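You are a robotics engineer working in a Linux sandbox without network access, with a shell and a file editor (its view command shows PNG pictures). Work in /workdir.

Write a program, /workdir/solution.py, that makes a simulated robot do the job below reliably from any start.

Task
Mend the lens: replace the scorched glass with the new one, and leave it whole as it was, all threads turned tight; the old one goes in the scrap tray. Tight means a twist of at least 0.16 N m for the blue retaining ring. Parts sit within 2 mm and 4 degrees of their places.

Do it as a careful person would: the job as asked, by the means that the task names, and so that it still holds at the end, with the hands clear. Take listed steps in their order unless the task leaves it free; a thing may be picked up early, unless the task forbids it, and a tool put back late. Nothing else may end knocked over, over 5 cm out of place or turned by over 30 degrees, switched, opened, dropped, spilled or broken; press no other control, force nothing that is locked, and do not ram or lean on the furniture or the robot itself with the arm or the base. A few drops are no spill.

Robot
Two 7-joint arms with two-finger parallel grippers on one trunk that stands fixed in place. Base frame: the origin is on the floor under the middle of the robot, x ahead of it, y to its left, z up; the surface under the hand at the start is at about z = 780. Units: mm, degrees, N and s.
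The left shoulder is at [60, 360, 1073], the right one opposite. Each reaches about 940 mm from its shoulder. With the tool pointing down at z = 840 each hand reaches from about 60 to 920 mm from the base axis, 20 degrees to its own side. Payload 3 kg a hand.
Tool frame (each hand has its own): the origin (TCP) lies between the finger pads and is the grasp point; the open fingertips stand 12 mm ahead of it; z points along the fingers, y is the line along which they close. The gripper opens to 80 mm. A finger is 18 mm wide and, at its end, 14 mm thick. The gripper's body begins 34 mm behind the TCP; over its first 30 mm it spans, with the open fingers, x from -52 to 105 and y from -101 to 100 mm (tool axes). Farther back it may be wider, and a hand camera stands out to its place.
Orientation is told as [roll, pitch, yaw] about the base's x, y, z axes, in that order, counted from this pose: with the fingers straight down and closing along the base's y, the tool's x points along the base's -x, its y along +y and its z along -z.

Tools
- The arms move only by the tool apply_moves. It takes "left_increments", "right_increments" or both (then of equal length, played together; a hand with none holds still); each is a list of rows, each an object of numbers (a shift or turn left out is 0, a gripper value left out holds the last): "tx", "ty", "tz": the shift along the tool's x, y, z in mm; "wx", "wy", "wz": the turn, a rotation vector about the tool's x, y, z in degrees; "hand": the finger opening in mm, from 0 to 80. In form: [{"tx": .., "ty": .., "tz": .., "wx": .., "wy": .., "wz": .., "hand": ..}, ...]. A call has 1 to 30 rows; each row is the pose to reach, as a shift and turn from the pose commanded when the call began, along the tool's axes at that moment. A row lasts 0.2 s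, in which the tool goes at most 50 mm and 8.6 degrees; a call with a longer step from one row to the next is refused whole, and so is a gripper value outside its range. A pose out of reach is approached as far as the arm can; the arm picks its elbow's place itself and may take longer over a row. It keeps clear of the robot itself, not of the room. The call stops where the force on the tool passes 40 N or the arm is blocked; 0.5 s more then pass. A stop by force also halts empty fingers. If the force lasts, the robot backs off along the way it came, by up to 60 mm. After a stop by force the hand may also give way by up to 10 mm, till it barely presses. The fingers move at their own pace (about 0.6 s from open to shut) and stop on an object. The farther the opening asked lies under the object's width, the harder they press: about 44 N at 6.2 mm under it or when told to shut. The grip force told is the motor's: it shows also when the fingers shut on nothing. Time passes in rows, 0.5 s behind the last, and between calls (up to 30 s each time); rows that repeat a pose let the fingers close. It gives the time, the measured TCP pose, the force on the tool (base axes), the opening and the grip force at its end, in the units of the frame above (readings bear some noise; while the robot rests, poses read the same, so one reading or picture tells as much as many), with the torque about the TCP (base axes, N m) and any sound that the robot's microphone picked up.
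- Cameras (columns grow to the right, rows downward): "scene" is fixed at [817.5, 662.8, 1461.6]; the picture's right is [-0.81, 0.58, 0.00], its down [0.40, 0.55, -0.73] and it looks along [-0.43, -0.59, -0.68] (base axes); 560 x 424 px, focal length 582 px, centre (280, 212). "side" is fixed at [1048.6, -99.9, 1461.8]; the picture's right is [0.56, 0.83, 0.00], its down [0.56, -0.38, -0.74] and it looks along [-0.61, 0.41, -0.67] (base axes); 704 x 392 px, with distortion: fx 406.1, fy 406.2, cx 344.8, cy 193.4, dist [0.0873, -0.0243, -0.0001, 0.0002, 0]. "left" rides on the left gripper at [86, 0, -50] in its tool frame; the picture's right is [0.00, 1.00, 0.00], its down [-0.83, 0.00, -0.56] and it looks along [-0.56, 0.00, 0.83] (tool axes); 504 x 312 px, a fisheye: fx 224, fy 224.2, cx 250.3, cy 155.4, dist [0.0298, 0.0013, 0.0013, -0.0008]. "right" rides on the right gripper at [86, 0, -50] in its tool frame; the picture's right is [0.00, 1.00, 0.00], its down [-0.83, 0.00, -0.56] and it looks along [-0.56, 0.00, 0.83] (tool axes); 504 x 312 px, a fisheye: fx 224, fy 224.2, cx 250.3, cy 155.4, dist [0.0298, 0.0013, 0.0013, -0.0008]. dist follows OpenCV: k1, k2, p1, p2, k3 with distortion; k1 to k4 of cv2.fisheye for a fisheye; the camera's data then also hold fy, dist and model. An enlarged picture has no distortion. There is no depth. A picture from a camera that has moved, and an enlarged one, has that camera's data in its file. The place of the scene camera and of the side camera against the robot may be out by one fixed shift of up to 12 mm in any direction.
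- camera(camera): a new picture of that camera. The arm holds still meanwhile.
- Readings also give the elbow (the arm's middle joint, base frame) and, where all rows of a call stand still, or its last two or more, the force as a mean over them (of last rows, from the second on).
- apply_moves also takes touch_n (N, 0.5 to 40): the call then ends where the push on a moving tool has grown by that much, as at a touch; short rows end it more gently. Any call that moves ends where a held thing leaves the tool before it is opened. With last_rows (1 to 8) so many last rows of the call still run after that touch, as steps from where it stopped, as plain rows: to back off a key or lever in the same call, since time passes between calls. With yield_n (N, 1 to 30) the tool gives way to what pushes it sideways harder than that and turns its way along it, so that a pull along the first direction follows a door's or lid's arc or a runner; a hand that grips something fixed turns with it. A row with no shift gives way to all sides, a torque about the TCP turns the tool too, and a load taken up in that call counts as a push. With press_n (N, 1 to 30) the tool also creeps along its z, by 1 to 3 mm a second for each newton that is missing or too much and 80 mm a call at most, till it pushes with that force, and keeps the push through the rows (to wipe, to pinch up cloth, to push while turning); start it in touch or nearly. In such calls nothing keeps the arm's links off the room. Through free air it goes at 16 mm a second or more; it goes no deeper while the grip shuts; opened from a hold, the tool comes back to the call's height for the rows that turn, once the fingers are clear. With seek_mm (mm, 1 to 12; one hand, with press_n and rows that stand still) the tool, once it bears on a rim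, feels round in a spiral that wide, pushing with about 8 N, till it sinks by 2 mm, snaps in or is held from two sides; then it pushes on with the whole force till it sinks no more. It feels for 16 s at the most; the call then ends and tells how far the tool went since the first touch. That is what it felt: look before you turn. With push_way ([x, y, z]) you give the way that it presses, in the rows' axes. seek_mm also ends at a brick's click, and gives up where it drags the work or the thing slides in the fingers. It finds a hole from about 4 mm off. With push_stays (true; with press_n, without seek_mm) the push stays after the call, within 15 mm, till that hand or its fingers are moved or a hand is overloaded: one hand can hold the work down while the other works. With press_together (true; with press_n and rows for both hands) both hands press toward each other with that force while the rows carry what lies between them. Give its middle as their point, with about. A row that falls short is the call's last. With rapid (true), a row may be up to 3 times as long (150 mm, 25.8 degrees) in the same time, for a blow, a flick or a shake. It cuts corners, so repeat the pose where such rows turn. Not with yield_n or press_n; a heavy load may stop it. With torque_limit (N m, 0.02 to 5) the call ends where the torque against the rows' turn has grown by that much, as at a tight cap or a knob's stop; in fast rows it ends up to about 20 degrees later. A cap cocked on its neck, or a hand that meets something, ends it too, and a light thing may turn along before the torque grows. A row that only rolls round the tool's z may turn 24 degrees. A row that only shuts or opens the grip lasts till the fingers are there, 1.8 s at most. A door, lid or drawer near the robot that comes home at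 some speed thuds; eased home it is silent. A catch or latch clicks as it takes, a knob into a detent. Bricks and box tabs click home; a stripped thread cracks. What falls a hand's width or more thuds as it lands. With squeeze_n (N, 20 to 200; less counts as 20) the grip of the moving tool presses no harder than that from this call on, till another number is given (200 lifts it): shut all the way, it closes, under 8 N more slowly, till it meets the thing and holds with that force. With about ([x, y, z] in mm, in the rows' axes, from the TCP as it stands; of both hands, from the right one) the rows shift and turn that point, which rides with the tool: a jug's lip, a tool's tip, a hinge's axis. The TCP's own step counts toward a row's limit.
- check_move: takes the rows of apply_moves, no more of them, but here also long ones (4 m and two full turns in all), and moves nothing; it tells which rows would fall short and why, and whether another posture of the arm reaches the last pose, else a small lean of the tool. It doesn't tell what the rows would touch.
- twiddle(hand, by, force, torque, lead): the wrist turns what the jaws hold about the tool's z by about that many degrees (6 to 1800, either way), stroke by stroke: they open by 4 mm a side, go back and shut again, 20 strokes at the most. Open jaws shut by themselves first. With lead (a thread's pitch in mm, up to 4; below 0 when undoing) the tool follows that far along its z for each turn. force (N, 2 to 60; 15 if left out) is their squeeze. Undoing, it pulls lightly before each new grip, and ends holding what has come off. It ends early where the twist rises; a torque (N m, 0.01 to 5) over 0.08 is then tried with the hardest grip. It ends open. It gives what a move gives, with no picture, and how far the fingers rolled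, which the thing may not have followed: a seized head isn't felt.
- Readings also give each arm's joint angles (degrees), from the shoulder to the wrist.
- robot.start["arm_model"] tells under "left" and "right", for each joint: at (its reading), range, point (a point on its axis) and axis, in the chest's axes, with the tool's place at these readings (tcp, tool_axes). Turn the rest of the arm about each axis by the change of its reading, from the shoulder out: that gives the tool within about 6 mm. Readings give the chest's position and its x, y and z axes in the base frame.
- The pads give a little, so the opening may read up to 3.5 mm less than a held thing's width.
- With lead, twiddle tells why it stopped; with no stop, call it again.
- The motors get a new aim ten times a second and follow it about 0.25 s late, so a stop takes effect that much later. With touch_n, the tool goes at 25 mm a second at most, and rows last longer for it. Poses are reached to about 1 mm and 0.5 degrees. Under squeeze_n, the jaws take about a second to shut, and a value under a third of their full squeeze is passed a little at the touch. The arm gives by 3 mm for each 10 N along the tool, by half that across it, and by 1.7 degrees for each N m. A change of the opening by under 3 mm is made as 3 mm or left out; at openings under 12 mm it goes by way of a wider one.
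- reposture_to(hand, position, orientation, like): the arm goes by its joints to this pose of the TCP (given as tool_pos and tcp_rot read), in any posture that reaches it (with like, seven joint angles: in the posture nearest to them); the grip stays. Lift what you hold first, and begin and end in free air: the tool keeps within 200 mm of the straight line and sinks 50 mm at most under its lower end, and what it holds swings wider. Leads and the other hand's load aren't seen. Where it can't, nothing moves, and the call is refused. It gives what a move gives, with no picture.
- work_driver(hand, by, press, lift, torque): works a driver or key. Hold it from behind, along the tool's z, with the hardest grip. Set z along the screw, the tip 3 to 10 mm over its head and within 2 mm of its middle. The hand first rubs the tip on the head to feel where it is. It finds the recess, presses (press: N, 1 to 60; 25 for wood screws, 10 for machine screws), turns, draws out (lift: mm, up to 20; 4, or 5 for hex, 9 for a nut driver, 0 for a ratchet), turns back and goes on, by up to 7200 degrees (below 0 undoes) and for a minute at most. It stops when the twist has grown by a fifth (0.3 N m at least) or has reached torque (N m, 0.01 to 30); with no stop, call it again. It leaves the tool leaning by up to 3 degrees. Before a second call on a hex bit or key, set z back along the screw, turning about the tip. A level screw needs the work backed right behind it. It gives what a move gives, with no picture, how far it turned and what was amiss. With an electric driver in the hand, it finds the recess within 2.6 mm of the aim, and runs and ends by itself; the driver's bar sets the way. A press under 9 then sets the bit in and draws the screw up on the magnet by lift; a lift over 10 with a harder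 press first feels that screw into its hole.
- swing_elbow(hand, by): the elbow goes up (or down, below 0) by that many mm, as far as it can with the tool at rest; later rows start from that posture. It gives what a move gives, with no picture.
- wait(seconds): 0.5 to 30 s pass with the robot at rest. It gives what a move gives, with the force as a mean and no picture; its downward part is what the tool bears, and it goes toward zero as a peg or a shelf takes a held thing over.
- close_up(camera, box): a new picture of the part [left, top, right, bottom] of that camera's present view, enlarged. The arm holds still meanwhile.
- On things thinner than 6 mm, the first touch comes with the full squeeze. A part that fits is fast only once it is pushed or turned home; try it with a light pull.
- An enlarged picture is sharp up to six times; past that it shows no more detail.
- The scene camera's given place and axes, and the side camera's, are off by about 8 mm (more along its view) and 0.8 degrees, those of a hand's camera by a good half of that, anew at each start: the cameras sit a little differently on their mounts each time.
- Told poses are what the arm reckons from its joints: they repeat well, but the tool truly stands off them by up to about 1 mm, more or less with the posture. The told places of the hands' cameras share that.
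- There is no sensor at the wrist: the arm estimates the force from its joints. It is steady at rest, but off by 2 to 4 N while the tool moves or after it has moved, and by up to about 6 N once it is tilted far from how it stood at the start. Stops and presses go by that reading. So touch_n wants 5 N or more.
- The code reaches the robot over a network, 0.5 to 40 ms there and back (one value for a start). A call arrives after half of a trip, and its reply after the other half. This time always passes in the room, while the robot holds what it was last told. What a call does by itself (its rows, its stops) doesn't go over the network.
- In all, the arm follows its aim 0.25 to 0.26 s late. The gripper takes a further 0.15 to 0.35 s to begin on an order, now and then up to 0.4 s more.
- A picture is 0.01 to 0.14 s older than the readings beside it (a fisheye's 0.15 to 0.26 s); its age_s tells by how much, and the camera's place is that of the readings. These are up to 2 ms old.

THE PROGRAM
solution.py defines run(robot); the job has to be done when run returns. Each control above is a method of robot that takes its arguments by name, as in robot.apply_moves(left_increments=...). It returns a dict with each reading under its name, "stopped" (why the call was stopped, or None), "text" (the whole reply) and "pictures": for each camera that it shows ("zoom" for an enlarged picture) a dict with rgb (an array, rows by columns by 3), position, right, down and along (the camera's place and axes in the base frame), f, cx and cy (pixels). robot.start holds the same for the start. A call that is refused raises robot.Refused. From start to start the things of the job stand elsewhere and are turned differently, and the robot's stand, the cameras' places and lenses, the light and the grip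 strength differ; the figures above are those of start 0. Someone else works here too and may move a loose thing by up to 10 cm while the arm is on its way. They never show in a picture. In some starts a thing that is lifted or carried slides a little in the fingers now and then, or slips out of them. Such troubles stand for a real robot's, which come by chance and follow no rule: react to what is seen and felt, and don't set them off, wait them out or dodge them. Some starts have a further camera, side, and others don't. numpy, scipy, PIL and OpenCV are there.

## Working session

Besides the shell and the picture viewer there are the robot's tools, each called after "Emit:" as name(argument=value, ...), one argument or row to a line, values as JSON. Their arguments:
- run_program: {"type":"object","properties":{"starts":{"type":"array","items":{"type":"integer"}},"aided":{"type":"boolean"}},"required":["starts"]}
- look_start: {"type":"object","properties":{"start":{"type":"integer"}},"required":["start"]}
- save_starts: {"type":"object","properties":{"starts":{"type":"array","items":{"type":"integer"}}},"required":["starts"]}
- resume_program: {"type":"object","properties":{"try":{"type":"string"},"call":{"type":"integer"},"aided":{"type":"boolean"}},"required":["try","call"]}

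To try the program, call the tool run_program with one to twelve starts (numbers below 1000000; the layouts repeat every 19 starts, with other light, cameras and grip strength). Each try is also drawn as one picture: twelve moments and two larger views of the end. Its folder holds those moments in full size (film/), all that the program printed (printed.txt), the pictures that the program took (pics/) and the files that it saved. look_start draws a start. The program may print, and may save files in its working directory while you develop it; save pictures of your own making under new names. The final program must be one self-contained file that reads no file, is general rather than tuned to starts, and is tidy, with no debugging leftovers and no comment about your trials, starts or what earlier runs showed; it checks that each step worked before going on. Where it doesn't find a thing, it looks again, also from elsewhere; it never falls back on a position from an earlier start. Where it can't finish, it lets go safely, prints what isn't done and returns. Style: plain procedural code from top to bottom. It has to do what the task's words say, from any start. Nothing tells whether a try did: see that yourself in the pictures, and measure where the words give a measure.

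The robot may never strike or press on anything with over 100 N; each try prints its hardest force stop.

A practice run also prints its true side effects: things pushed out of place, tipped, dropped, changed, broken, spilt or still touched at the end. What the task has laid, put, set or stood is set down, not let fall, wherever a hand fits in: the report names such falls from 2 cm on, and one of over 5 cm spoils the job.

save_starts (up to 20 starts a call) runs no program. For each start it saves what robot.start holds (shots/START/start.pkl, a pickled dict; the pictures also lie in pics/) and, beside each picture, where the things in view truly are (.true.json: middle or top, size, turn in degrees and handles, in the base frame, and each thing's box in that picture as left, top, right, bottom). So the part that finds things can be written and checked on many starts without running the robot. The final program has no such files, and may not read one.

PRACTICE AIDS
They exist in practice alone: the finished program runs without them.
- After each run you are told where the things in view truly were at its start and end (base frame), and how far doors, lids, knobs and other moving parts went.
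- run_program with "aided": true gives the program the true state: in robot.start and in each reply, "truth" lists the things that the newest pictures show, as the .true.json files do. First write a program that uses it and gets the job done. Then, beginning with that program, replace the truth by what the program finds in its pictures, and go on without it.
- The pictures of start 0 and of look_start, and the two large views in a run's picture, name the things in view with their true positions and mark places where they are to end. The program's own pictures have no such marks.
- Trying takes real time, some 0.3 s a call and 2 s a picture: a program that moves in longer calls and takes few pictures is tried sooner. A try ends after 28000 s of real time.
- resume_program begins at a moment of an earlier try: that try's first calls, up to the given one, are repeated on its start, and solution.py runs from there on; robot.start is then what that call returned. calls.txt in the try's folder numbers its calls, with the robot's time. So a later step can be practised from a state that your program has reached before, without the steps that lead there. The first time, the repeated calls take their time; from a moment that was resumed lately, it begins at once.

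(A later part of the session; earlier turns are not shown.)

```bash
cd /workdir; cat dev/p0_head.py dev/p1_vision.py
```

```text
"""Mend the lens: take the stack apart, scrap the scorched glass, build it up with the new one."""

import cv2
import numpy as np
from scipy.optimize import least_squares
from scipy.spatial.transform import Rotation

UP = np.array([0.0, 0.0, 1.0])

# The round parts, in mm: radii of the hole, the flat top face, the wall and the underside; whole
# height; height of the top face over the bench in the assembled lens; how deep the fingers take it.
PARTS = {
    "blue ring": dict(hole=18.0, face=27.0, wall=29.0, foot=27.9, height=34.0, seated=98.0, grip=15.5),
    "brass ring": dict(hole=13.5, face=20.2, wall=21.0, foot=15.5, height=15.0, seated=94.0, grip=8.5),
    "scorched glass": dict(hole=17.0, face=20.0, wall=21.0, foot=20.0, height=16.0, seated=84.0, grip=8.5),
    "new glass": dict(hole=17.0, face=20.0, wall=21.0, foot=20.0, height=16.0, seated=84.0, grip=8.5),
    "neck": dict(hole=21.6, face=24.3, wall=25.0, height=74.0, seated=74.0),
}
STEPS = (
    ("blue ring", "bench", "unscrew the blue retaining ring"),
    ("brass ring", "bench", "take off the brass pressure ring"),
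    ("scorched glass", "tray", "put the scorched glass in the scrap tray"),
    ("new glass", "lens", "set the new glass in the barrel"),
    ("brass ring", "lens", "put the brass pressure ring back"),
    ("blue ring", "lens", "screw the blue retaining ring tight"),
)
SPOKES = 120
BENCH = 780.0
TRAY = dict(short=95.0, long=100.0, height=24.0, floor=4.0)
MAP_CELL = 4.0
BENCH_MAP = np.stack(np.meshgrid(np.arange(250, 1050, MAP_CELL), np.arange(-600, 700, MAP_CELL), [BENCH]), -1)[:, :, 0]

HANDS = ("left", "right")
SIDE = {"left": 1, "right": -1}
SHOULDER = {"left": np.array([60.0, 360.0]), "right": np.array([60.0, -360.0])}
REACH = 796.0
FINGERTIP = 12.0
GRIPPER_BODY = np.array([(x, y, z) for x in range(-45, 106, 15) for y in range(-100, 101, 20)
                         for z in (-34, -90, -150) if x < 40 or abs(y) < 30])
TRAVEL_HEIGHT = BENCH + 155.0
TOUCH = 6.0
SQUEEZE = 60.0
PITCH = 1.5
STROKE = 130.0
TIGHT = 0.28

# What the program knows: the last readings, the cameras, the places of things, the lens's parts.
known = {}


# ---------------------------------------------------------------- camera geometry

def project(picture, points):
    """Pixel coordinates of base-frame points; points behind the camera fall off the picture."""
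    offset = np.asarray(points, float) - picture["position"]
    x, y, z = offset @ picture["right"], offset @ picture["down"], offset @ picture["along"]
    if picture.get("model") == "fisheye":
        k = picture["dist"]
        radius = np.hypot(x, y) + 1e-9
        angle = np.arctan2(radius, z)
        square = angle ** 2
        scale = angle * (1 + square * (k[0] + square * (k[1] + square * (k[2] + square * k[3])))) / radius
        scale = np.where(angle < 1.3, scale, 1e3)
    else:
        scale = 1 / np.maximum(z, 1e-3)
        if "dist" in picture:
            square = np.minimum((x * x + y * y) * scale ** 2, 1.5)
            scale = scale * (1 + square * (picture["dist"][0] + square * picture["dist"][1]))
    return np.stack([picture["cx"] + picture["f"] * x * scale,
                     picture["cy"] + picture.get("fy", picture["f"]) * y * scale], -1)


def in_picture(picture, pixels, margin=2):
    rows, columns = picture["rgb"].shape[:2]
    return ((pixels >= margin) & (pixels < [columns - 1 - margin, rows - 1 - margin])).all(-1)


def remounted(picture, mount):
    """The picture with its camera shifted and turned by a mounting error (camera axes; mm, degrees)."""
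    axes = np.column_stack([picture["right"], picture["down"], picture["along"]])
    right, down, along = (axes @ Rotation.from_rotvec(mount[3:], degrees=True).as_matrix()).T
    return dict(picture, position=picture["position"] + axes @ mount[:3], right=right, down=down, along=along)


def colours_at(picture, points):
    """Colours seen at a two-dimensional array of points, and which of the points are in view."""
    if "smooth" not in picture:
        picture["smooth"] = cv2.GaussianBlur(picture["rgb"].astype(np.float32), (0, 0), 0.8)
    pixels = project(picture, points).astype(np.float32)
    colours = cv2.remap(picture["smooth"], pixels[..., 0], pixels[..., 1], cv2.INTER_LINEAR,
                        borderMode=cv2.BORDER_REPLICATE)
    return colours, in_picture(picture, pixels)


def plane_axes(axis):
    first = np.cross([0.0, 1.0, 0.0], axis)
    first /= np.linalg.norm(first)
    return first, np.cross(axis, first)


def plane_grid(centre, axis, half, cell):
    """A square grid of points on the plane through centre at right angles to axis."""
    steps = np.arange(-int(half / cell), int(half / cell) + 1) * cell
    first, second = plane_axes(axis)
    return centre + steps[None, :, None] * first + steps[:, None, None] * second


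def spokes(axis, count):
    first, second = plane_axes(axis)
    angles = np.linspace(0, 2 * np.pi, count, endpoint=False)
    return np.outer(np.cos(angles), first) + np.outer(np.sin(angles), second)


def leaned(axis, *angles):
    return Rotation.from_rotvec(np.dot(angles, plane_axes(axis)), degrees=True).apply(axis)


def angle_between(first, second):
    return float(np.degrees(np.arccos(np.clip(first @ second, -1, 1))))


# ---------------------------------------------------------------- finding round parts

def face_likeness(name, colours):
    """From 0 to 1: how well colours suit the top face of a part."""
    red, green, blue = np.moveaxis(colours + 4.0, -1, 0)
    top = np.maximum(np.maximum(red, green), blue)
    if name == "blue ring":
        return np.clip(((blue - red) / top - 0.25) / 0.2, 0, 1)
    glare = np.clip((np.minimum(red, green) - 225) / 20, 0, 1)
    if name == "brass ring":
        return np.maximum(np.clip(((np.minimum(red, green) - blue) / top - 0.1) / 0.15, 0, 1), glare)
    tint = (top - np.minimum(np.minimum(red, green), blue)) / top
    return np.clip((0.4 - tint) / 0.15, 0, 1) * np.clip((top - 50) / 50, 0, 1)


def rim_candidates(picture, name, centre, axis, span, cell, count):
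    """The places on one plane where edges and colour look most like the part's top face."""
    part = PARTS[name]
    reach = part["face"] + 3 * cell
    grid = plane_grid(centre, axis, span + reach, cell)
    colours, visible = colours_at(picture, grid)
    slope = cv2.Sobel(colours, -1, 1, 0) / 8 + 1j * cv2.Sobel(colours, -1, 0, 1) / 8
    bearing = (slope ** 2).sum(2)
    bearing *= visible / (np.abs(bearing) + 30)

    x, y, _ = np.moveaxis(plane_grid(np.zeros(3), UP, reach, cell), -1, 0)
    radius = np.hypot(x, y)
    rims = [np.exp(-0.5 * ((radius - part[key]) / cell) ** 2) for key in ("hole", "face")]
    face = np.exp(-((2 * radius - part["hole"] - part["face"]) / (part["face"] - part["hole"]) * 1.5) ** 4)
    face /= face.sum()
    pattern = (0.6 * rims[0] / rims[0].sum() + 0.4 * rims[1] / rims[1].sum()) * np.exp(2j * np.arctan2(y, x))

    def correlate(image, kernel):
        return cv2.matchTemplate(image.astype(np.float32), kernel.astype(np.float32), cv2.TM_CCORR)

    score = correlate(bearing.real, pattern.real) + correlate(bearing.imag, pattern.imag)
    score *= correlate(face_likeness(name, colours) * visible, face) ** 2
    peaks = np.argwhere((score >= cv2.dilate(score, np.ones((5, 5)))) & (score > 0.03))
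    peaks = sorted(peaks, key=lambda peak: -score[tuple(peak)])[:count]
    border = len(x) // 2
    return [(float(score[row, column]), grid[row + border, column + border], axis) for row, column in peaks]


def rim_rays(picture, centre, axis, radius, window):
    """Viewing rays through the strongest edge within window of a circle, spoke by spoke."""
    step = 0.05
    outward = spokes(axis, 3 * SPOKES)
    radii = radius + np.arange(-window - 4 * step, window + 4.5 * step, step)
    colours, visible = colours_at(picture, centre + radii[:, None, None] * outward)
    colours = colours.reshape(len(radii), SPOKES, 3, 3).mean(2)
    contrast = np.linalg.norm(colours[6:] - colours[:-6], axis=2)
    peak, spoke = contrast[1:-1].argmax(0) + 1, np.arange(SPOKES)
    before, top, after = contrast[peak - 1, spoke], contrast[peak, spoke], contrast[peak + 1, spoke]
    found = (top >= before) & (top >= after) & (top > 5) & visible[:, 1::3].all(0)
    shift = np.clip(0.5 * (before - after) / np.minimum(before - 2 * top + after, -1e-6), -0.5, 0.5)
    points = centre + (radii[peak + 3] + step * shift)[:, None] * outward[1::3]
    return (points - picture["position"])[found]


def ray_radii(origin, rays, centre, axis):
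    """How far from centre the rays meet the plane of a top face."""
    length = ((centre - origin) @ axis) / (rays @ axis)
    return np.linalg.norm(origin + length[:, None] * rays - centre, axis=1)


def fit_rims(picture, name, centre, axis, may_lean):
    """Refine a part's pose on the two rims of its top face; the score is the share of rim found."""
    radii = PARTS[name]["hole"], PARTS[name]["face"]
    unknowns = np.r_[centre, 0.0, 0.0, 0.0]

    def misfit(values):
        normal = leaned(axis, *values[3:5])
        misses = [ray_radii(picture["position"], found, values[:3], normal) - radius - sign * values[5]
                  for found, radius, sign in zip(rays, radii, (-1, 1))]
        return np.concatenate(misses + [values[3:5] * (0.01 if may_lean else 3.0), [2 * values[5]]])

    for window in (1.0, 0.6, 0.35, 0.35):
        rays = [rim_rays(picture, unknowns[:3], leaned(axis, *unknowns[3:5]), radius, window) for radius in radii]
        if len(rays[0]) < SPOKES / 5:
            return None
        result = least_squares(misfit, unknowns, loss="cauchy", f_scale=window / 4, max_nfev=12)
        unknowns = result.x
    centre, axis = unknowns[:3], leaned(axis, *unknowns[3:5])
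    pixel = np.linalg.norm(centre - picture["position"]) / picture["f"]
    hits = np.exp(-0.5 * (result.fun[:-3] / np.clip(0.7 * pixel, 0.13, 0.25)) ** 2)
    score = (0.6 * hits[:len(rays[0])].sum() + 0.4 * hits[len(rays[0]):].sum()) / SPOKES
    margin = min(0.3 + 3 * pixel, 0.35 * (radii[1] - radii[0]))
    band = np.linspace(radii[0] + margin, radii[1] - margin, 8)
    colours, visible = colours_at(picture, centre + band[:, None, None] * spokes(axis, SPOKES))
    plain = np.mean(np.linalg.norm(np.diff(colours, axis=0), axis=2).max(0) < 25)
    score *= plain * np.mean(face_likeness(name, colours) * visible) ** 0.5
    return dict(centre=centre, axis=axis, score=float(score), rays=rays)


def measure(picture, name, centre, span, depths=(0.0,), axes=(UP,), may_lean=False):
    """The best fit of a part's top face near centre, tried at several depths along the line of sight."""
    sight = centre - picture["position"]
    sight /= abs(sight @ axes[0])
    candidates = [candidate for depth in depths for axis in axes
                  for candidate in rim_candidates(picture, name, centre + depth * sight, axis, span, 0.5, 2)]
    candidates.sort(key=lambda candidate: -candidate[0])
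    best = None
    for _, place, axis in candidates[:8]:
        fit = fit_rims(picture, name, place, axis, may_lean)
        if fit and (best is None or fit["score"] > best["score"]):
            best = fit
        if best and best["score"] > 0.85:
            break
    return best


def scorched_share(picture, fit):
    """The share of a glass that shows brown."""
    face_colour, _ = colours_at(picture, fit["centre"] + 18.5 * spokes(fit["axis"], SPOKES)[None])
    pane = fit["centre"] - 7.0 * fit["axis"] + np.arange(9.0, 15.0)[:, None, None] * spokes(fit["axis"], SPOKES)
    colours, _ = colours_at(picture, pane)
    red, green, blue = np.moveaxis((colours + 4) / np.median(face_colour[0] + 4, axis=0), -1, 0)
    return float(np.mean((red > 1.1 * green) & (red > 1.25 * blue)))


def fit_outline(origin, outline, name):
    """The pose, on its side or on its head, in which a part best casts an outline on a level plane."""
    face, wall, foot, height = (PARTS[name][key] for key in ("face", "wall", "foot", "height"))
    corners = (foot, 0), (wall, wall - foot), (wall, height - wall + face), (face, height)
    ways = spokes(UP, 36)
    fits = []
    for axis in [-UP, *spokes(UP, 150)]:
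        rims = np.vstack([radius * spokes(axis, 48) + (level - height / 2) * axis for radius, level in corners])
        middle = np.r_[outline.mean(0)[:2], BENCH - rims[:, 2].min()]
        for _ in range(4):
            rays = middle + rims - origin
            cast = origin + rays * (outline[0, 2] - origin[2]) / rays[:, 2:]
            misses = (outline @ ways.T).max(0) - (cast @ ways.T).max(0)
            middle += 2 * misses @ ways / len(ways)
        fits.append(dict(middle=middle, axis=axis, miss=misses.std() + abs(misses.mean()) / 3))
    return min(fits, key=lambda fit: fit["miss"])


def find_tumbled(picture, name, centre, span, cell):
    """The pose of a part that lies on its side or stands on its head round centre, or None."""
    part = PARTS[name]
    grid = plane_grid(np.r_[centre[:2], BENCH + part["wall"]], UP, span, cell)
    colours, visible = colours_at(picture, grid)
    blueness = (colours[..., 2] - colours[..., 0]) / (colours.max(-1) + 4)
    visible &= face_likeness(name, colours) > 0.1
    fits = []
    for level in np.arange(-0.15, 0.65, 0.07):
        patches = visible & (blueness > level if name == "blue ring" else blueness < level)
        patches = cv2.morphologyEx(patches.astype(np.uint8), cv2.MORPH_OPEN, np.ones((3, 3), np.uint8))
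        fits += [fit_outline(picture["position"], grid[contour[:, 0, 1], contour[:, 0, 0]], name)
                 for contour in cv2.findContours(patches, cv2.RETR_EXTERNAL, cv2.CHAIN_APPROX_SIMPLE)[0]
                 if 0.9 < cv2.minEnclosingCircle(contour)[1] * cell / part["wall"] < 1.8]
    fits = [fit for fit in fits if fit["miss"] < 1.6 and (fit["axis"][2] == 0 or "ring" in name)]
    return min(fits, key=lambda fit: fit["miss"], default=None)


# ---------------------------------------------------------------- finding the tray and free bench

def find_tray(picture):
    """The middle of the yellow tray's floor, or None."""
    cell = 2.0
    middle = BENCH_MAP.mean((0, 1))
    outline = True
    for height in (3.0, TRAY["height"] - 1):
        grid = plane_grid(middle + height * UP, UP, 560, cell)
        colours, visible = colours_at(picture, grid)
        red, green, blue = np.moveaxis(colours + 4.0, -1, 0)
        yellow = visible & (red > 50) & (blue < 0.68 * green) & (green > 0.55 * red) & (green < 1.1 * red)
        filled = np.zeros(yellow.shape, np.uint8)
        closed = cv2.morphologyEx(yellow.astype(np.uint8), cv2.MORPH_CLOSE, np.ones((3, 3), np.uint8))
        cv2.drawContours(filled, cv2.findContours(closed, cv2.RETR_EXTERNAL, cv2.CHAIN_APPROX_SIMPLE)[0], -1, 1, -1)
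        outline = outline & filled
    outline = cv2.morphologyEx(outline, cv2.MORPH_OPEN, np.ones((7, 7), np.uint8))
    best = None
    for contour in cv2.findContours(outline, cv2.RETR_EXTERNAL, cv2.CHAIN_APPROX_SIMPLE)[0]:
        (column, row), sides, _ = cv2.minAreaRect(contour)
        short, long = (np.sort(sides) + 1) * cell
        misfit = max(abs(short - TRAY["short"]), abs(long - TRAY["long"]))
        if misfit < 12 and cv2.contourArea(contour) > 0.7 * sides[0] * sides[1] and (best is None or misfit < best[0]):
            best = misfit, np.r_[grid[0, 0, :2] + cell * np.array([column, row]), BENCH + TRAY["floor"]]


def bench_tones(picture):
    """Brightness and two colour ratios, as logarithms, for each cell of the bench map."""
    colours, visible = colours_at(picture, BENCH_MAP)
    red, green, blue = np.moveaxis(np.log(colours + 6.0), -1, 0)
    return np.stack([green, red - green, blue - green], -1), visible


def bare_bench(tones, usual):
    """The cells that have the bench's usual colour and no edge in them."""
    alike = (np.abs(tones - usual) < [0.75, 0.11, 0.12]).all(-1)
    spread = cv2.morphologyEx(tones[..., 0], cv2.MORPH_GRADIENT, np.ones((3, 3), np.uint8))
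    taken = (~alike | (spread > 0.3)).astype(np.uint8)
    count, labels, sizes, _ = cv2.connectedComponentsWithStats(taken)
    return (taken == 0) | (sizes[labels, cv2.CC_STAT_AREA] < 22)
```

```bash
cd /workdir; cat dev/p2_motion.py dev/p3_look.py
```

```text
# ---------------------------------------------------------------- moving the arms

def facing(yaw, axis=UP):
    """Tool axes for a yaw about the vertical, with the fingers pointing against axis."""
    lean = Rotation.align_vectors([axis], [UP])[0]
    return (lean * Rotation.from_euler("z", yaw, degrees=True)).as_matrix() @ np.diag([-1.0, 1.0, -1.0])


def attitude(yaw, pitch, bank=0.0):
    """Tool axes for a yaw, pitched about the closing line (the camera rising) and banked across it."""
    return facing(yaw) @ Rotation.from_rotvec([bank, pitch, 0.0], degrees=True).as_matrix()


def tool_pose(hand, reading=None):
    reading = reading or known["reading"]
    turn = Rotation.from_euler("xyz", reading[hand + "_tcp_rot"], degrees=True)
    return np.array(reading[hand + "_tool_pos"], float), turn.as_matrix() @ facing(0)


def stretch(hand, place):
    return np.linalg.norm(np.asarray(place)[..., :2] - SHOULDER[hand], axis=-1)


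def nearest_hand(place):
    return min(known["mount"], key=lambda hand: stretch(hand, place))


def bearing_of(hand, place):
    x, y = place[:2] - SHOULDER[hand]
    return float(np.degrees(np.arctan2(y, x)))


def yaw_of(hand, place, axes):
    """The tool's yaw, counted without a jump through the range of the wrist."""
    bearing = bearing_of(hand, place)
    yaw = np.degrees(np.arctan2(-axes[1, 0], -axes[0, 0]))
    return bearing + SIDE[hand] * ((SIDE[hand] * (yaw - bearing) + 225) % 360 - 225)


def rows_to(hand, position, axes, step, turn_step=8.0):
    here, present = tool_pose(hand)
    shift = present.T @ (position - here)
    turn = Rotation.from_matrix(present.T @ axes).as_rotvec(degrees=True)
    count = int(np.clip(np.ceil(max(np.linalg.norm(shift) / step, np.linalg.norm(turn) / turn_step)), 1, 28))
    return [dict(zip(("tx", "ty", "tz", "wx", "wy", "wz"), (np.r_[shift, turn] * row / count).tolist()))
            for row in range(1, count + 1)]


def play(robot, hand, rows, **options):
    """Run rows on one hand; true if nothing stopped them."""
    known["reading"] = robot.apply_moves(**{hand + "_increments": rows}, **options)
    return not known["reading"]["stopped"]


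def move(robot, hand, position, axes=None, step=30.0, turn_step=8.0, rest=0, **options):
    """One straight move to a pose in the base frame; true if nothing stopped it."""
    rows = rows_to(hand, position, tool_pose(hand)[1] if axes is None else axes, step, turn_step)
    return play(robot, hand, rows + rows[-1:] * rest, **options)


def roll(robot, hand, yaw, height, turn_step=8.0, **options):
    """Turn the upright tool on its own axis to a yaw and a height; true if nothing stopped it."""
    position, axes = tool_pose(hand)
    turn, sink = yaw_of(hand, position, axes) - yaw, position[2] - height
    count = int(np.clip(np.ceil(abs(turn) / turn_step), 1, 29))
    rows = [{"wz": float(turn * row / count), "tz": float(sink * row / count)} for row in range(1, count + 1)]
    return play(robot, hand, rows + rows[-1:], **options)


def can_reach(robot, hand, position, axes):
    reply = robot.check_move(**{hand + "_increments": rows_to(hand, position, axes, 40)})
    return "every row is in reach" in reply["text"]


def set_fingers(robot, hand, opening):
    play(robot, hand, [{"hand": float(opening)}] * 3, squeeze_n=SQUEEZE)


def clear_height():
    """How high the tool has to be for the fingers, and what they hold, to pass over the lens."""
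    if not known["held"]:
        return TRAVEL_HEIGHT
    part = PARTS[known["held"]]
    return place_of(known["stack"][-1])[2] + 12 + part["height"] + FINGERTIP - part["grip"]


def rise(robot, hand, step=15.0):
    position = tool_pose(hand)[0]
    return position[2] > clear_height() - 3 or move(robot, hand, np.r_[position[:2], clear_height()], step=step)


def glide(robot, hand, position, axes):
    """Go up, across above everything on the bench, and down to a pose; true on arrival."""
    here, present = tool_pose(hand)
    first, last = yaw_of(hand, here, present), yaw_of(hand, position, axes)
    step = 15 if known["held"] else 30
    if np.linalg.norm(position[:2] - here[:2]) > 20 or abs(last - first) > 20:
        if not rise(robot, hand):
            return False
        start, end = tool_pose(hand)[0], np.r_[position[:2], max(position[2], clear_height())]
        legs = int(abs(last - first) // 120) + 1
        for leg in range(1, legs + 1):
            share = leg / legs
            turned = axes if leg == legs else facing(first + share * (last - first))
            if not move(robot, hand, start + share * (end - start), turned, step, rest=1):
                return False
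        if position[2] >= clear_height():
            return np.linalg.norm(tool_pose(hand)[0] - position) < 6
    return move(robot, hand, position, axes, 15, rest=1) and np.linalg.norm(tool_pose(hand)[0] - position) < 6


def go_home(robot, hand):
    home = np.array([400.0, SIDE[hand] * 400.0, BENCH + 320.0])
    return np.linalg.norm(tool_pose(hand)[0] - home) < 10 or glide(robot, hand, home, facing(0))


def travel(robot, hand, position, axes):
    """Glide to a pose with the other hand out of the way."""
    go_home(robot, HANDS[hand == "left"])
    return glide(robot, hand, position, axes)


def feel_down(robot, hand, goal, axes, step, beyond=0.0):
    """Go along the fingers to goal, or that much beyond it, until a touch; how far short of goal it ended."""
    for _ in range(2):
        free = move(robot, hand, goal + beyond * axes[:, 2], axes, step, touch_n=TOUCH)
        short = float((goal - tool_pose(hand)[0]) @ axes[:, 2])
        if free or short < 1.5 or (known["held"] and not holds(hand)):
            break
    return short


def crowding(points):
    """From 0 to 1: how far the bench under points is taken by other things."""
    crowded = cv2.GaussianBlur(1 - known["bare"].astype(np.float32), (0, 0), 1.5)
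    cells = np.rint((points[:, :2] - BENCH_MAP[0, 0, :2]) / MAP_CELL).astype(int)
    column, row = np.clip(cells, 0, np.array(crowded.shape[::-1]) - 1).T
    return crowded[row, column]


def hindrance(position, axes):
    """How deep the gripper's body would stand in other things at a pose, the lens's parts counting most."""
    body = position + GRIPPER_BODY @ axes.T
    depth = np.maximum(BENCH + 30 * crowding(body) - body[:, 2], 0).sum()
    for top in (place_of(name) for name in PARTS if name != known["held"]):
        over = np.linalg.norm(body[:, :2] - top[:2], axis=1) < 42
        depth += 10 * np.maximum(top[2] + 5 - body[over, 2], 0).sum()
    return depth


def descend(robot, hand, goal, attitudes, allowed):
    """Lower the tool to goal, or to a touch at most allowed above it, in the least hindered attitude that works."""
    for axes in sorted(attitudes, key=lambda axes: hindrance(goal + allowed / 2 * UP, axes)):
        if travel(robot, hand, goal + 130 * UP, axes) and can_reach(robot, hand, goal, axes):
            if move(robot, hand, goal + 50 * UP, axes, 5, touch_n=TOUCH):
                move(robot, hand, goal, axes, 2, touch_n=TOUCH)
            if tool_pose(hand)[0][2] < goal[2] + allowed:
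                return True
        rise(robot, hand)
        if known["held"] and not holds(hand):
            break
    return False


def grip_yaw(hand, place, opening):
    """The yaw that keeps the gripper's body off the lens and the fingers over bare bench."""
    along, across = np.meshgrid([-9.0, 0.0, 9.0], np.outer([-1, 1], opening / 2 + np.array([2, 9, 16])).ravel())
    fingers = np.column_stack([along.ravel(), across.ravel()])
    choices = []
    for wrist in range(-185, 100, 10):
        yaw = bearing_of(hand, place) + SIDE[hand] * wrist
        flat = facing(yaw)[:2, :2]
        x, y = flat.T @ (known["place"]["lens"] - place)[:2]
        room = np.hypot(max(-52 - x, x - 105, 0), max(abs(y) - 101, 0)) - 35
        cost = 3 * max(0, 25 - room) + abs(wrist) / 20
        for outline, weight in ((fingers, 40), (GRIPPER_BODY[:, :2], 15)):
            cost += weight * crowding(place[:2] + outline @ flat.T).mean()
        choices.append((cost, yaw))
    return min(choices)[1]


# ---------------------------------------------------------------- looking

def camera_now(robot, camera):
    """The camera's data for the present pose of its hand."""
    picture = robot.start["pictures"][camera]
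    if camera not in HANDS:
        return picture
    (position, axes), (first_position, first_axes) = tool_pose(camera), tool_pose(camera, robot.start)
    turn = axes @ first_axes.T
    moved = {key: turn @ picture[key] for key in ("right", "down", "along")}
    moved["position"] = position + turn @ (picture["position"] - first_position)
    return remounted(dict(picture, **moved), known["mount"].get(camera, np.zeros(6)))


def from_lens():
    return np.linalg.norm(BENCH_MAP[..., :2] - known["place"]["lens"][:2], axis=-1)


def bench_room():
    """For each cell of the bare bench that adjoins the lens, how far the nearest thing or edge is."""
    room = cv2.distanceTransform(np.pad(known["bare"], 1).astype(np.uint8), cv2.DIST_L2, 5)[1:-1, 1:-1] * MAP_CELL
    count, labels = cv2.connectedComponents((room > 6).astype(np.uint8))
    adjoining = np.bincount(labels[from_lens() < 130], minlength=count) > 100
    return room * (adjoining[labels] & (labels > 0))


def overview(robot, camera):
    """A whole picture; that of a calibrated hand camera also renews the map of bare bench."""
    picture = robot.camera(camera=camera)["pictures"][camera]
    if camera not in known["mount"]:
        return picture
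    picture = remounted(picture, known["mount"][camera])
    tones, visible = bench_tones(picture)
    sight = BENCH_MAP - picture["position"]
    visible &= np.linalg.norm(sight[..., :2], axis=-1) < 1.3 * -sight[..., 2]
    visible &= sight @ picture["down"] < (0.03 if known["held"] else 0.25) * (sight @ picture["along"])
    sample = visible & (bench_room() > 0)
    if sample.sum() < 500:
        sample = visible & (from_lens() < 200) & (tones[..., 2] > tones[..., 1] + 0.05)
    if sample.sum() > 200:
        known["bare"][visible] = bare_bench(tones, np.median(tones[sample], axis=0))[visible]
    return picture


def close_up(robot, camera, centre, radius):
    """An enlarged picture of a level disc, or None if its middle is out of view."""
    view = camera_now(robot, camera)
    if not in_picture(view, project(view, centre), 8):
        return None
    size = np.array(view["rgb"].shape[1::-1])
    pixels = np.clip(project(view, centre + radius * spokes(UP, 24)), 0, size)
    middle, half = (pixels.min(0) + pixels.max(0)) / 2, max(np.ptp(pixels, axis=0).max() / 2, 36)
    box = np.r_[np.maximum(middle - half, 0), np.minimum(middle + half, size)]
    picture = robot.close_up(camera=camera, box=[int(edge) for edge in box])["pictures"]["zoom"]
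    return remounted(picture, known["mount"].get(camera, np.zeros(6)))


def place_of(name):
    """Where the middle of a part's top face was last seen."""
    if name in known["stack"]:
        return np.r_[known["place"]["lens"][:2], BENCH + PARTS[name]["seated"]]
    return known["place"][name]


def remember(name, fit):
    known["place"]["lens" if name in known["stack"] else name] = fit["centre"]


def look(robot, camera, name, guess, span, depths=(0.0,), axes=(UP,)):
    """Measure a part near guess in an enlarged picture; None unless it is clearly that part."""
    picture = close_up(robot, camera, guess, PARTS[name]["wall"] + span + 3)
    if picture is None:
        return None
    fit = measure(picture, name, guess, span, depths, axes, may_lean=len(axes) > 1)
    return dict(fit, picture=picture) if fit and fit["score"] > 0.48 else None


def leanings(axis, *angles):
    return [axis] + [leaned(axis, *angle * way[:2]) for angle in angles for way in spokes(UP, 8)]


def look_closely(robot, hand, name, span):
    """Measure a part from above it, wherever it stands: in the lens, on the bench or on an edge."""
    if name in known["stack"]:
        return look(robot, hand, name, place_of(name), span, (0.0, -2.0, 2.0, -4.0, -6.0), leanings(UP, 6))
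    return look(robot, hand, name, place_of(name), span, (0.0, -2.5, 2.5, -5.0, 5.0), leanings(UP, 5, 10))


def spot(robot, camera, name):
    """Find a part or the tray anywhere in a camera's view and remember its place; true if found."""
    picture = overview(robot, camera)
    if name == "tray":
        place = find_tray(picture)
        if place is not None:
            known["place"]["tray"] = place
        return place is not None
    part = PARTS[name]
    loose = name not in known["stack"]
    tops = [part["height"] + 2, part["height"] + 20, part["seated"] + 4] if loose else [part["seated"]]
    candidates = [candidate for top in tops for candidate in
                  rim_candidates(picture, name, BENCH_MAP.mean((0, 1)) + top * UP, UP, 480, 1.5, 5)]
    tried = []
    for score, place, _ in sorted(candidates, key=lambda candidate: -candidate[0]):
        sight = (place - picture["position"]) / np.linalg.norm(place - picture["position"])
        if score < 0.2 or len(tried) == 5 or any(angle_between(sight, other) < 1 for other in tried):
            continue
        tried.append(sight)
        fit = look(robot, camera, name, place, 8, np.arange(-16, 17, 4.0), leanings(UP, 10) if loose else (UP,))
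        if not fit or fit["score"] < 0.6 or abs(fit["centre"][2] - place[2]) > 30:
            continue
        if "glass" not in name or (scorched_share(fit["picture"], fit) > 0.1) == (name == "scorched glass"):
            remember(name, fit if camera in known["mount"] else dict(centre=place))
            return True
    return False


def viewpoints(robot, hand):
    """The cameras to look with in turn: as they stand, then with the hands taken to other places."""
    fixed = [camera for camera in ("scene", "side") if camera in robot.start["pictures"]]
    yield from ([hand] if hand else []) + fixed
    if known["held"]:
        return
    for x, y in ((560, 120), (680, 60), (460, 200), (640, 300), (560, -60)):
        for viewer in HANDS:
            travel(robot, viewer, np.array([x, SIDE[viewer] * y, BENCH + 280]), facing(0))
            yield viewer
        yield from fixed


def search(robot, name, hand=None):
    """Look for a thing from every viewpoint; true if found."""
    return any(spot(robot, camera, name) for camera in viewpoints(robot, hand))


def calibrate(robot, hand):
    """Learn how the hand's camera sits on its mount from views of the blue ring; true on success."""
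    ring = place_of("blue ring")
    station = ring.copy()
    station[:2] += (SHOULDER[hand] - ring[:2]) * max(0, 1 - (REACH - 25) / stretch(hand, ring))
    known["mount"].pop(hand, None)
    views = []
    guess = ring
    for height, wrist in ((110, 0), (110, 70), (45, 70), (45, -70), (110, -70)):
        travel(robot, hand, station + height * UP, facing(bearing_of(hand, station) + wrist))
        fit = look(robot, hand, "blue ring", guess, 22 if views else 40, np.arange(-20, 21, 1.6))
        if fit:
            views.append(fit)
            guess = np.r_[fit["centre"][:2], ring[2]]
        elif not views:
            return False
    if len(views) < 4:
        return False

    def rim_misses(values):
        misses = []
        for view in views:
            told, true = view["picture"], remounted(view["picture"], values[:6])
            turn = sum(np.outer(told[key], true[key]) for key in ("right", "down", "along"))
            for rays, key in zip(view["rays"], ("hole", "face")):
                radii = ray_radii(true["position"], rays @ turn, np.r_[values[6:], ring[2]], UP)
                misses.append(radii - PARTS["blue ring"][key])
        return np.concatenate(misses)

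    def misfit(values):
        return np.r_[values[:3] / 8, values[3:6] / 0.4, np.arcsinh(2 * rim_misses(values)) / 4]

    values = least_squares(misfit, np.r_[np.zeros(6), guess[:2]]).x
    known["place"]["lens"] = np.r_[values[6:], ring[2]]
    if np.percentile(np.abs(rim_misses(values)), 90) > 1.2:
        return False
    known["mount"][hand] = values[:6]
    return True


def survey(robot, hand):
    """Map the bare bench on a hand's side of the lens."""
    lens = known["place"]["lens"]
    for back, aside in ((130, 170), (130, 20)):
        travel(robot, hand, np.array([min(lens[0] - back, 600), lens[1] + SIDE[hand] * aside, BENCH + 280]), facing(0))
        overview(robot, hand)


def free_spot(name, hands):
    """The cost of the best bare place for a part that the hands reach (infinite without one), and the place."""
    wall, room, distance = PARTS[name]["wall"], bench_room(), from_lens()
    far = np.max([stretch(hand, BENCH_MAP) for hand in hands], axis=0)
    cost = 6 * np.maximum(0, wall + 34 - room) + np.maximum(0, 160 - distance) + 0.3 * distance
    cost += 0.5 * np.maximum(0, far - 740)
    cost[(room < wall + 6) | (far > REACH - 8) | (distance < 110)] = np.inf
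    best = np.unravel_index(cost.argmin(), cost.shape)
    return cost[best], BENCH_MAP[best].copy()


def mark_taken(place, radius):
    known["bare"][np.linalg.norm(BENCH_MAP[..., :2] - place[:2], axis=-1) < radius] = False
```

```bash
cd /workdir; cat dev/p4_work.py dev/p5_slip.py dev/p6_main.py
```

```text
# ---------------------------------------------------------------- handling parts

def holds(hand):
    """Whether the fingers press on something as wide as the part that they should hold."""
    gap, force = known["reading"][hand + "_finger_gap"], known["reading"][hand + "_gripper_force"]
    return bool(known["held"]) and abs(gap - (2 * PARTS[known["held"]]["wall"] - 1.3)) < 3 and force > 8


def in_hand(robot, hand, name):
    """The middle and the axis of the held part's top face in the tool's frame, or None."""
    position, axes = tool_pose(hand)
    guess = position + axes[:, 2] * (FINGERTIP - PARTS[name]["grip"])
    fit = look(robot, hand, name, guess, 8, (0.0, 1.5, -1.5, 3.0, -3.0, 4.5, 6.0), leanings(-axes[:, 2], 5, 10))
    return fit and (axes.T @ (fit["centre"] - position), axes.T @ fit["axis"])


def carrying_pose(hold, yaw, top):
    """The tool pose that puts a held part upright with the middle of its top face at top."""
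    centre, axis = hold
    axes = facing(yaw)
    if angle_between(axes @ axis, UP) > 0.7:
        axes = Rotation.align_vectors([UP], [axes @ axis])[0].as_matrix() @ axes
    return top - axes @ centre, axes


def let_go(robot, hand, name, clearance=8.0):
    """Open the fingers and draw the hand straight back."""
    set_fingers(robot, hand, min(80, 2 * (PARTS[name]["wall"] + clearance)))
    known["held"] = None
    position, axes = tool_pose(hand)
    move(robot, hand, position - 45 * axes[:, 2], step=12, rest=1)


def hover(robot, hand, name, height):
    """Go over a part and measure it, finding it anew if it is gone; the fit and the yaw, or None."""
    for _ in range(4):
        place = place_of(name)
        if stretch(hand, place) > REACH + 12:
            return None
        if name in known["stack"]:
            yaw = bearing_of(hand, place)
        else:
            yaw = grip_yaw(hand, place, 2 * PARTS[name]["wall"] + 16)
        if known["held"]:
            travel(robot, hand, np.r_[place[:2], clear_height()], facing(yaw))
            if not holds(hand):
                return None
        travel(robot, hand, place + height * UP, facing(yaw))
        if known["held"] and not holds(hand):
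            return None
        fit = look_closely(robot, hand, name, 22)
        if fit:
            remember(name, fit)
            if np.linalg.norm(fit["centre"][:2] - place[:2]) < 10:
                return fit, yaw
        elif not search(robot, name, hand):
            return None
    return None


def grip(robot, hand, name):
    """Close the fingers on a part's wall, squarely and to the right depth; true if it is held."""
    part = PARTS[name]
    found = hover(robot, hand, name, 85)
    if not found:
        return False
    fit, yaw = found
    if name not in known["stack"]:
        overview(robot, hand)
        yaw = grip_yaw(hand, fit["centre"], 2 * part["wall"] + 16)
        travel(robot, hand, fit["centre"] + 85 * UP, facing(yaw))
    set_fingers(robot, hand, min(80, 2 * part["wall"] + 18))
    axis = fit["axis"] if angle_between(fit["axis"], UP) > 2 else UP
    axes = facing(yaw, axis)
    if axis is not UP and not can_reach(robot, hand, fit["centre"], axes):
        axis, axes = UP, facing(yaw)
    if feel_down(robot, hand, fit["centre"] + 28 * axis, axes, 5) > 3:
        return False
    fit = look(robot, hand, name, fit["centre"], 8, (0.0, -1.5, 1.5), leanings(fit["axis"], 4))
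    if not fit:
        return False
    remember(name, fit)
    move(robot, hand, fit["centre"] + (FINGERTIP + 5) * axis, axes, 8, touch_n=TOUCH)
    if feel_down(robot, hand, fit["centre"] + (FINGERTIP - part["grip"]) * axis, axes, 3) > 2:
        return False
    set_fingers(robot, hand, 0)
    known["held"] = name
    hold = holds(hand) and in_hand(robot, hand, name)
    if not hold or np.linalg.norm(hold[0][:2]) > 2.5:
        let_go(robot, hand, name)
        return False
    return True


def regrip(robot, hand, yaw, height):
    """Open the fingers, turn the hand round the blue ring and close them again; true if it is held."""
    set_fingers(robot, hand, 74)
    if not roll(robot, hand, yaw, height):
        return False
    set_fingers(robot, hand, 0)
    return holds(hand)


def unscrew(robot, hand):
    """Turn the gripped blue ring, stroke by stroke, until a light pull lifts it; true if it is then held."""
    position = tool_pose(hand)[0]
    bearing, height = bearing_of(hand, position), position[2]
    for _ in range(12):
        height += PITCH * STROKE / 360
        if not roll(robot, hand, bearing + STROKE / 2, height):
            return False
        play(robot, hand, [{"tz": -float(lift)} for lift in range(1, 10)], touch_n=8)
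        if tool_pose(hand)[0][2] > height + 5 and known["reading"][hand + "_contact_force"][2] > -10:
            return holds(hand)
        if not regrip(robot, hand, bearing - STROKE / 2, height):
            return False
    return False


def twist_of(robot, hand):
    """Twist the blue ring a little further and let it go; the torque that the hand loses by that."""
    play(robot, hand, [{"wz": 1.5}, {"wz": 3.0}, {"wz": 3.0}])
    twisting = known["reading"][hand + "_moment"][2]
    set_fingers(robot, hand, 74)
    return twisting - known["reading"][hand + "_moment"][2]


def screw_on(robot, hand):
    """Turn the gripped blue ring on, stroke by stroke, until it is tight; true if it is."""
    position = tool_pose(hand)[0]
    bearing, height = bearing_of(hand, position), position[2]
    lowest = BENCH + PARTS["blue ring"]["seated"] + FINGERTIP - PARTS["blue ring"]["grip"]
    for _ in range(24):
        height = max(lowest, height - PITCH * STROKE / 360)
        if not roll(robot, hand, bearing - STROKE / 2, height - 1, 5, torque_limit=0.32):
            if not holds(hand):
                return False
            if twist_of(robot, hand) > TIGHT:
                return True
        if not regrip(robot, hand, bearing + STROKE / 2, height):
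            return False
    return False


def pick_up(robot, hand, name):
    """Take a part off the lens or off the bench and lift it clear; true if it is held."""
    if not grip(robot, hand, name):
        rise(robot, hand)
        return False
    if name == "blue ring" and name in known["stack"] and not unscrew(robot, hand):
        let_go(robot, hand, name, 11)
        return False
    if name in known["stack"]:
        known["place"][name] = place_of(name)
        known["stack"].remove(name)
    position, axes = tool_pose(hand)
    move(robot, hand, position - 20 * axes[:, 2], step=5)
    return holds(hand)


def stand_on(robot, hand, name, floor):
    """Carry the held part over a level floor, lower it until it stands, and let go; true if it did."""
    yaw = grip_yaw(hand, floor, 2 * PARTS[name]["wall"] + 14)
    if not (travel(robot, hand, np.r_[floor[:2], clear_height()], facing(yaw)) and holds(hand)):
        return False
    top = floor + PARTS[name]["height"] * UP
    hold = in_hand(robot, hand, name) or (np.array([0, 0, FINGERTIP - PARTS[name]["grip"]]), -UP)
    goal, axes = carrying_pose(hold, yaw, top)
    if angle_between(hold[1], -UP) > 3 and not can_reach(robot, hand, goal, axes):
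        goal, axes = carrying_pose((hold[0], -UP), yaw, top)
    stood = feel_down(robot, hand, goal + 10 * UP, axes, 5) < 3 and holds(hand)
    if not (stood and -5 < feel_down(robot, hand, goal, axes, 2, beyond=8) < 7 and holds(hand)):
        rise(robot, hand)
        return False
    known["place"][name] = tool_pose(hand)[0] + axes @ hold[0]
    mark_taken(floor, PARTS[name]["wall"])
    let_go(robot, hand, name, 5.5)
    return True


def set_aside(robot, hand, name, hands):
    """Stand the held part on bare bench where the given hands reach it; true if it stands there."""
    for _ in range(5):
        cost, place = free_spot(name, hands)
        if np.isinf(cost) or not holds(hand):
            return False
        if stand_on(robot, hand, name, place):
            return True
        if holds(hand):
            overview(robot, hand)
            mark_taken(place, 15)
    return False


def put_back(robot, hand):
    """Lower the held part where it was taken from until it touches, and let go."""
    name = known["held"]
    place = known["place"][name]
    axes = facing(grip_yaw(hand, place, 2 * PARTS[name]["wall"] + 14))
    travel(robot, hand, np.r_[place[:2], clear_height()], axes)
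    feel_down(robot, hand, np.r_[place[:2], BENCH + FINGERTIP], axes, 3)
    let_go(robot, hand, name, 5.5)


def seat(robot, hand, name):
    """Lower the held part into or onto the top of the lens; true once it is down, still in the fingers."""
    below = known["stack"][-1]
    lead_in = PARTS[below]["seated"] - (PARTS[name]["seated"] - PARTS[name]["height"])
    allowed = 6.0 if name == "blue ring" else 1.5
    for _ in range(4):
        found = holds(hand) and hover(robot, hand, below, 107 if name == "blue ring" else 76)
        hold = found and in_hand(robot, hand, name)
        if not hold or angle_between(hold[1], -UP) > 4:
            return False
        fit, yaw = found
        goal, axes = carrying_pose(hold, yaw, np.r_[fit["centre"][:2], BENCH + PARTS[name]["seated"]])
        if feel_down(robot, hand, goal + (lead_in + 4) * UP, axes, 5) < 2 and holds(hand):
            short = feel_down(robot, hand, goal, axes, 1.5, beyond=4)
            if short > allowed and holds(hand):
                play(robot, hand, [{}] * 3, press_n=8, seek_mm=3)
                short = float(tool_pose(hand)[0][2] - goal[2])
            if -3 < short < allowed and holds(hand):
                return True
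        rise(robot, hand, 8)
    return False


# ---------------------------------------------------------------- parts that slipped from the fingers

def relocate(robot, name, middle, axis):
    """Take a part across its wall with the hand leaned, and set it down in the open; true if that was done.

    A part whose axis is level or points down is set down so that it settles a quarter turn nearer upright.
    """
    hand, part = nearest_hand(middle), PARTS[name]
    if axis[2] == 0:
        yaw = np.degrees(np.arctan2(axis[1], axis[0]))
        attitudes = [attitude(yaw + turn, 0, bank) for bank in (0, 15, -15) for turn in (180, 0)]
    else:
        attitudes = [attitude(bearing_of(hand, middle) + turn, -25) for turn in (90, -90, 45, -45, 0, 135, -135, 180)]
    known["place"][name] = middle
    set_fingers(robot, hand, min(80, 2 * part["wall"] + 24))
    if not descend(robot, hand, middle + 5 * UP, attitudes, 4):
        return False
    set_fingers(robot, hand, 0)
    known["held"] = name
    cost, floor = free_spot(name, [hand])
    floor = floor if np.isfinite(cost) else np.r_[middle[:2], BENCH]
    pitch = -25 if axis[2] > 0 else 55 if tool_pose(hand)[1][:, 0] @ axis > 0 else -42
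    yaws = bearing_of(hand, floor) + np.array([90, -90, 60, -60, 120, -120])
    down = any(holds(hand) and descend(robot, hand, floor + 14 * UP, [attitude(yaw, lean) for yaw in yaws], 32)
               for lean in (pitch, 0))
    if holds(hand) and not down:
        put_back(robot, hand)
    else:
        known["place"][name] = np.r_[tool_pose(hand)[0][:2], BENCH + part["height"]]
        let_go(robot, hand, name)
    return rise(robot, hand)


def set_upright(robot, name, place):
    """Look at a part from above and, if it has tumbled, turn it over until it stands upright; true if it does."""
    for _ in range(6):
        hand = nearest_hand(place)
        axes = facing(bearing_of(hand, place))
        ahead = np.clip(REACH - stretch(hand, place), -55, 55)
        travel(robot, hand, place + 120 * UP - ahead * axes[:, 0], axes)
        if spot(robot, hand, name):
            return True
        picture = close_up(robot, hand, place, 70)
        fit = picture and find_tumbled(picture, name, place, 70, 0.5)
        if not (fit and relocate(robot, name, fit["middle"], fit["axis"])):
            return False
        place = place_of(name)
    return False


def recover(robot, hand, name):
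    """Find a loose part anew, however it lies, and see that it stands upright; true if it does."""
    known["held"] = None
    rise(robot, hand)
    set_fingers(robot, hand, 80)
    for camera in viewpoints(robot, hand):
        if spot(robot, camera, name):
            if set_upright(robot, name, place_of(name)):
                return True
        elif camera in known["mount"]:
            fit = find_tumbled(overview(robot, camera), name, tool_pose(camera)[0], 400, 1.0)
            if fit and set_upright(robot, name, fit["middle"]):
                return True
    return False


# ---------------------------------------------------------------- the job

def tighten(robot, hand):
    """Take the blue ring afresh on the lens, screw it tight and let go; true if it is tight."""
    for _ in range(3):
        tight = grip(robot, hand, "blue ring") and screw_on(robot, hand)
        if known["held"]:
            let_go(robot, hand, "blue ring", 11)
        if tight:
            return True
    return False


def fit_in_lens(robot, hand, name):
    """Put the held part on top of the lens, and see that it sits level, centred and fully down."""
    if not seat(robot, hand, name):
        return False
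    middle = known["place"]["lens"]
    let_go(robot, hand, name, 11)
    known["stack"].append(name)
    found = (name != "blue ring" or tighten(robot, hand)) and hover(robot, hand, name, 50)
    if not found:
        return False
    x, y, z = found[0]["centre"] - np.r_[middle[:2], BENCH + PARTS[name]["seated"]]
    centred = name == "blue ring" or np.hypot(x, y) < 3
    return centred and abs(z) < 2 and angle_between(found[0]["axis"], UP) < 2.5


def view_tray(robot, hand):
    """Look at the tray from above, finding it anew if it is gone; true if it was seen from there."""
    for _ in range(3):
        place = known["place"]["tray"].copy()
        place[:2] += (SHOULDER[hand] - place[:2]) * max(0, 1 - (REACH - 25) / stretch(hand, place))
        travel(robot, hand, place + 190 * UP, facing(bearing_of(hand, place)))
        if spot(robot, hand, "tray"):
            return True
        if not search(robot, "tray", hand):
            return False
    return False


def put_in_tray(robot, hand, name):
    """Stand the held part in the middle of the tray, and see that it lies there."""
    if not (stand_on(robot, hand, name, known["place"]["tray"]) and view_tray(robot, hand)):
        return False
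    fit = look_closely(robot, hand, name, 22)
    if not (fit or search(robot, name, hand)):
        return False
    offset = (fit["centre"] if fit else place_of(name)) - known["place"]["tray"]
    return np.linalg.norm(offset[:2]) < 36 and offset[2] < PARTS[name]["height"] + 6


def choose_hand(name, goal):
    """The hand that takes the part next, and the hands that must reach it if it is to be set aside."""
    hands, source = list(known["mount"]), place_of(name)
    nearest = nearest_hand(source)
    if goal == "bench":
        able = [hand for hand in hands if stretch(hand, source) < REACH] or [nearest]
        hand = min(able, key=lambda hand: free_spot(name, [hand])[0] + max(0, stretch(hand, source) - 700))
        return hand, [hand]
    ends = [source, known["place"][goal]]
    hand = min(hands, key=lambda hand: stretch(hand, ends).max())
    if stretch(hand, ends).max() < REACH or nearest == nearest_hand(ends[1]):
        return hand, []
    return nearest, hands


def bring(robot, name, goal):
    """Take a part to the "bench", the "tray" or the "lens"; true when it is there."""
    misses = 0
    for _ in range(14):
        hand, users = choose_hand(name, goal)
        if users:
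            survey(robot, hand)
        elif goal == "tray" and not view_tray(robot, hand):
            return False
        hand, users = choose_hand(name, goal)
        misses = 0 if pick_up(robot, hand, name) else misses + 1
        if not misses:
            if users:
                done = set_aside(robot, hand, name, users) and goal == "bench"
            else:
                done = put_in_tray(robot, hand, name) if goal == "tray" else fit_in_lens(robot, hand, name)
            if done:
                return True
            if holds(hand) and not set_aside(robot, hand, name, [hand]) and holds(hand):
                return False
        if name not in known["stack"] and (misses or known["held"]):
            if not recover(robot, hand, name):
                return False
            if misses > 1:
                relocate(robot, name, place_of(name) - PARTS[name]["height"] / 2 * UP, UP)
    return False


def prepare(robot):
    """Find the things of the job, calibrate the hands' cameras and map the bench; true on success."""
    if not all(search(robot, name) for name in ("blue ring", "new glass", "tray")):
        return False
    for hand in sorted(HANDS, key=lambda hand: -stretch(hand, known["place"]["lens"])):
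        for _ in range(3):
            if calibrate(robot, hand):
                survey(robot, hand)
                break
            if not search(robot, "blue ring", hand):
                return False
    return bool(known["mount"])


def run(robot):
    known.update(reading=robot.start, mount={}, place={}, held=None, bare=np.zeros(BENCH_MAP.shape[:2], bool),
                 stack=["neck", "scorched glass", "brass ring", "blue ring"])
    steps = list(STEPS)
    try:
        ready = prepare(robot)
        while ready and steps and bring(robot, *steps[0][:2]):
            steps.pop(0)
    except robot.Refused as refusal:
        print("The robot refused a call:", refusal)
    if steps:
        print("Not done:", "; ".join(words for _, _, words in steps))
    else:
        print("The lens is mended, and the scorched glass is in the scrap tray.")
    for hand in HANDS:
        if holds(hand):
            put_back(robot, hand)
    known["held"] = None
    for hand in HANDS:
        go_home(robot, hand)
```

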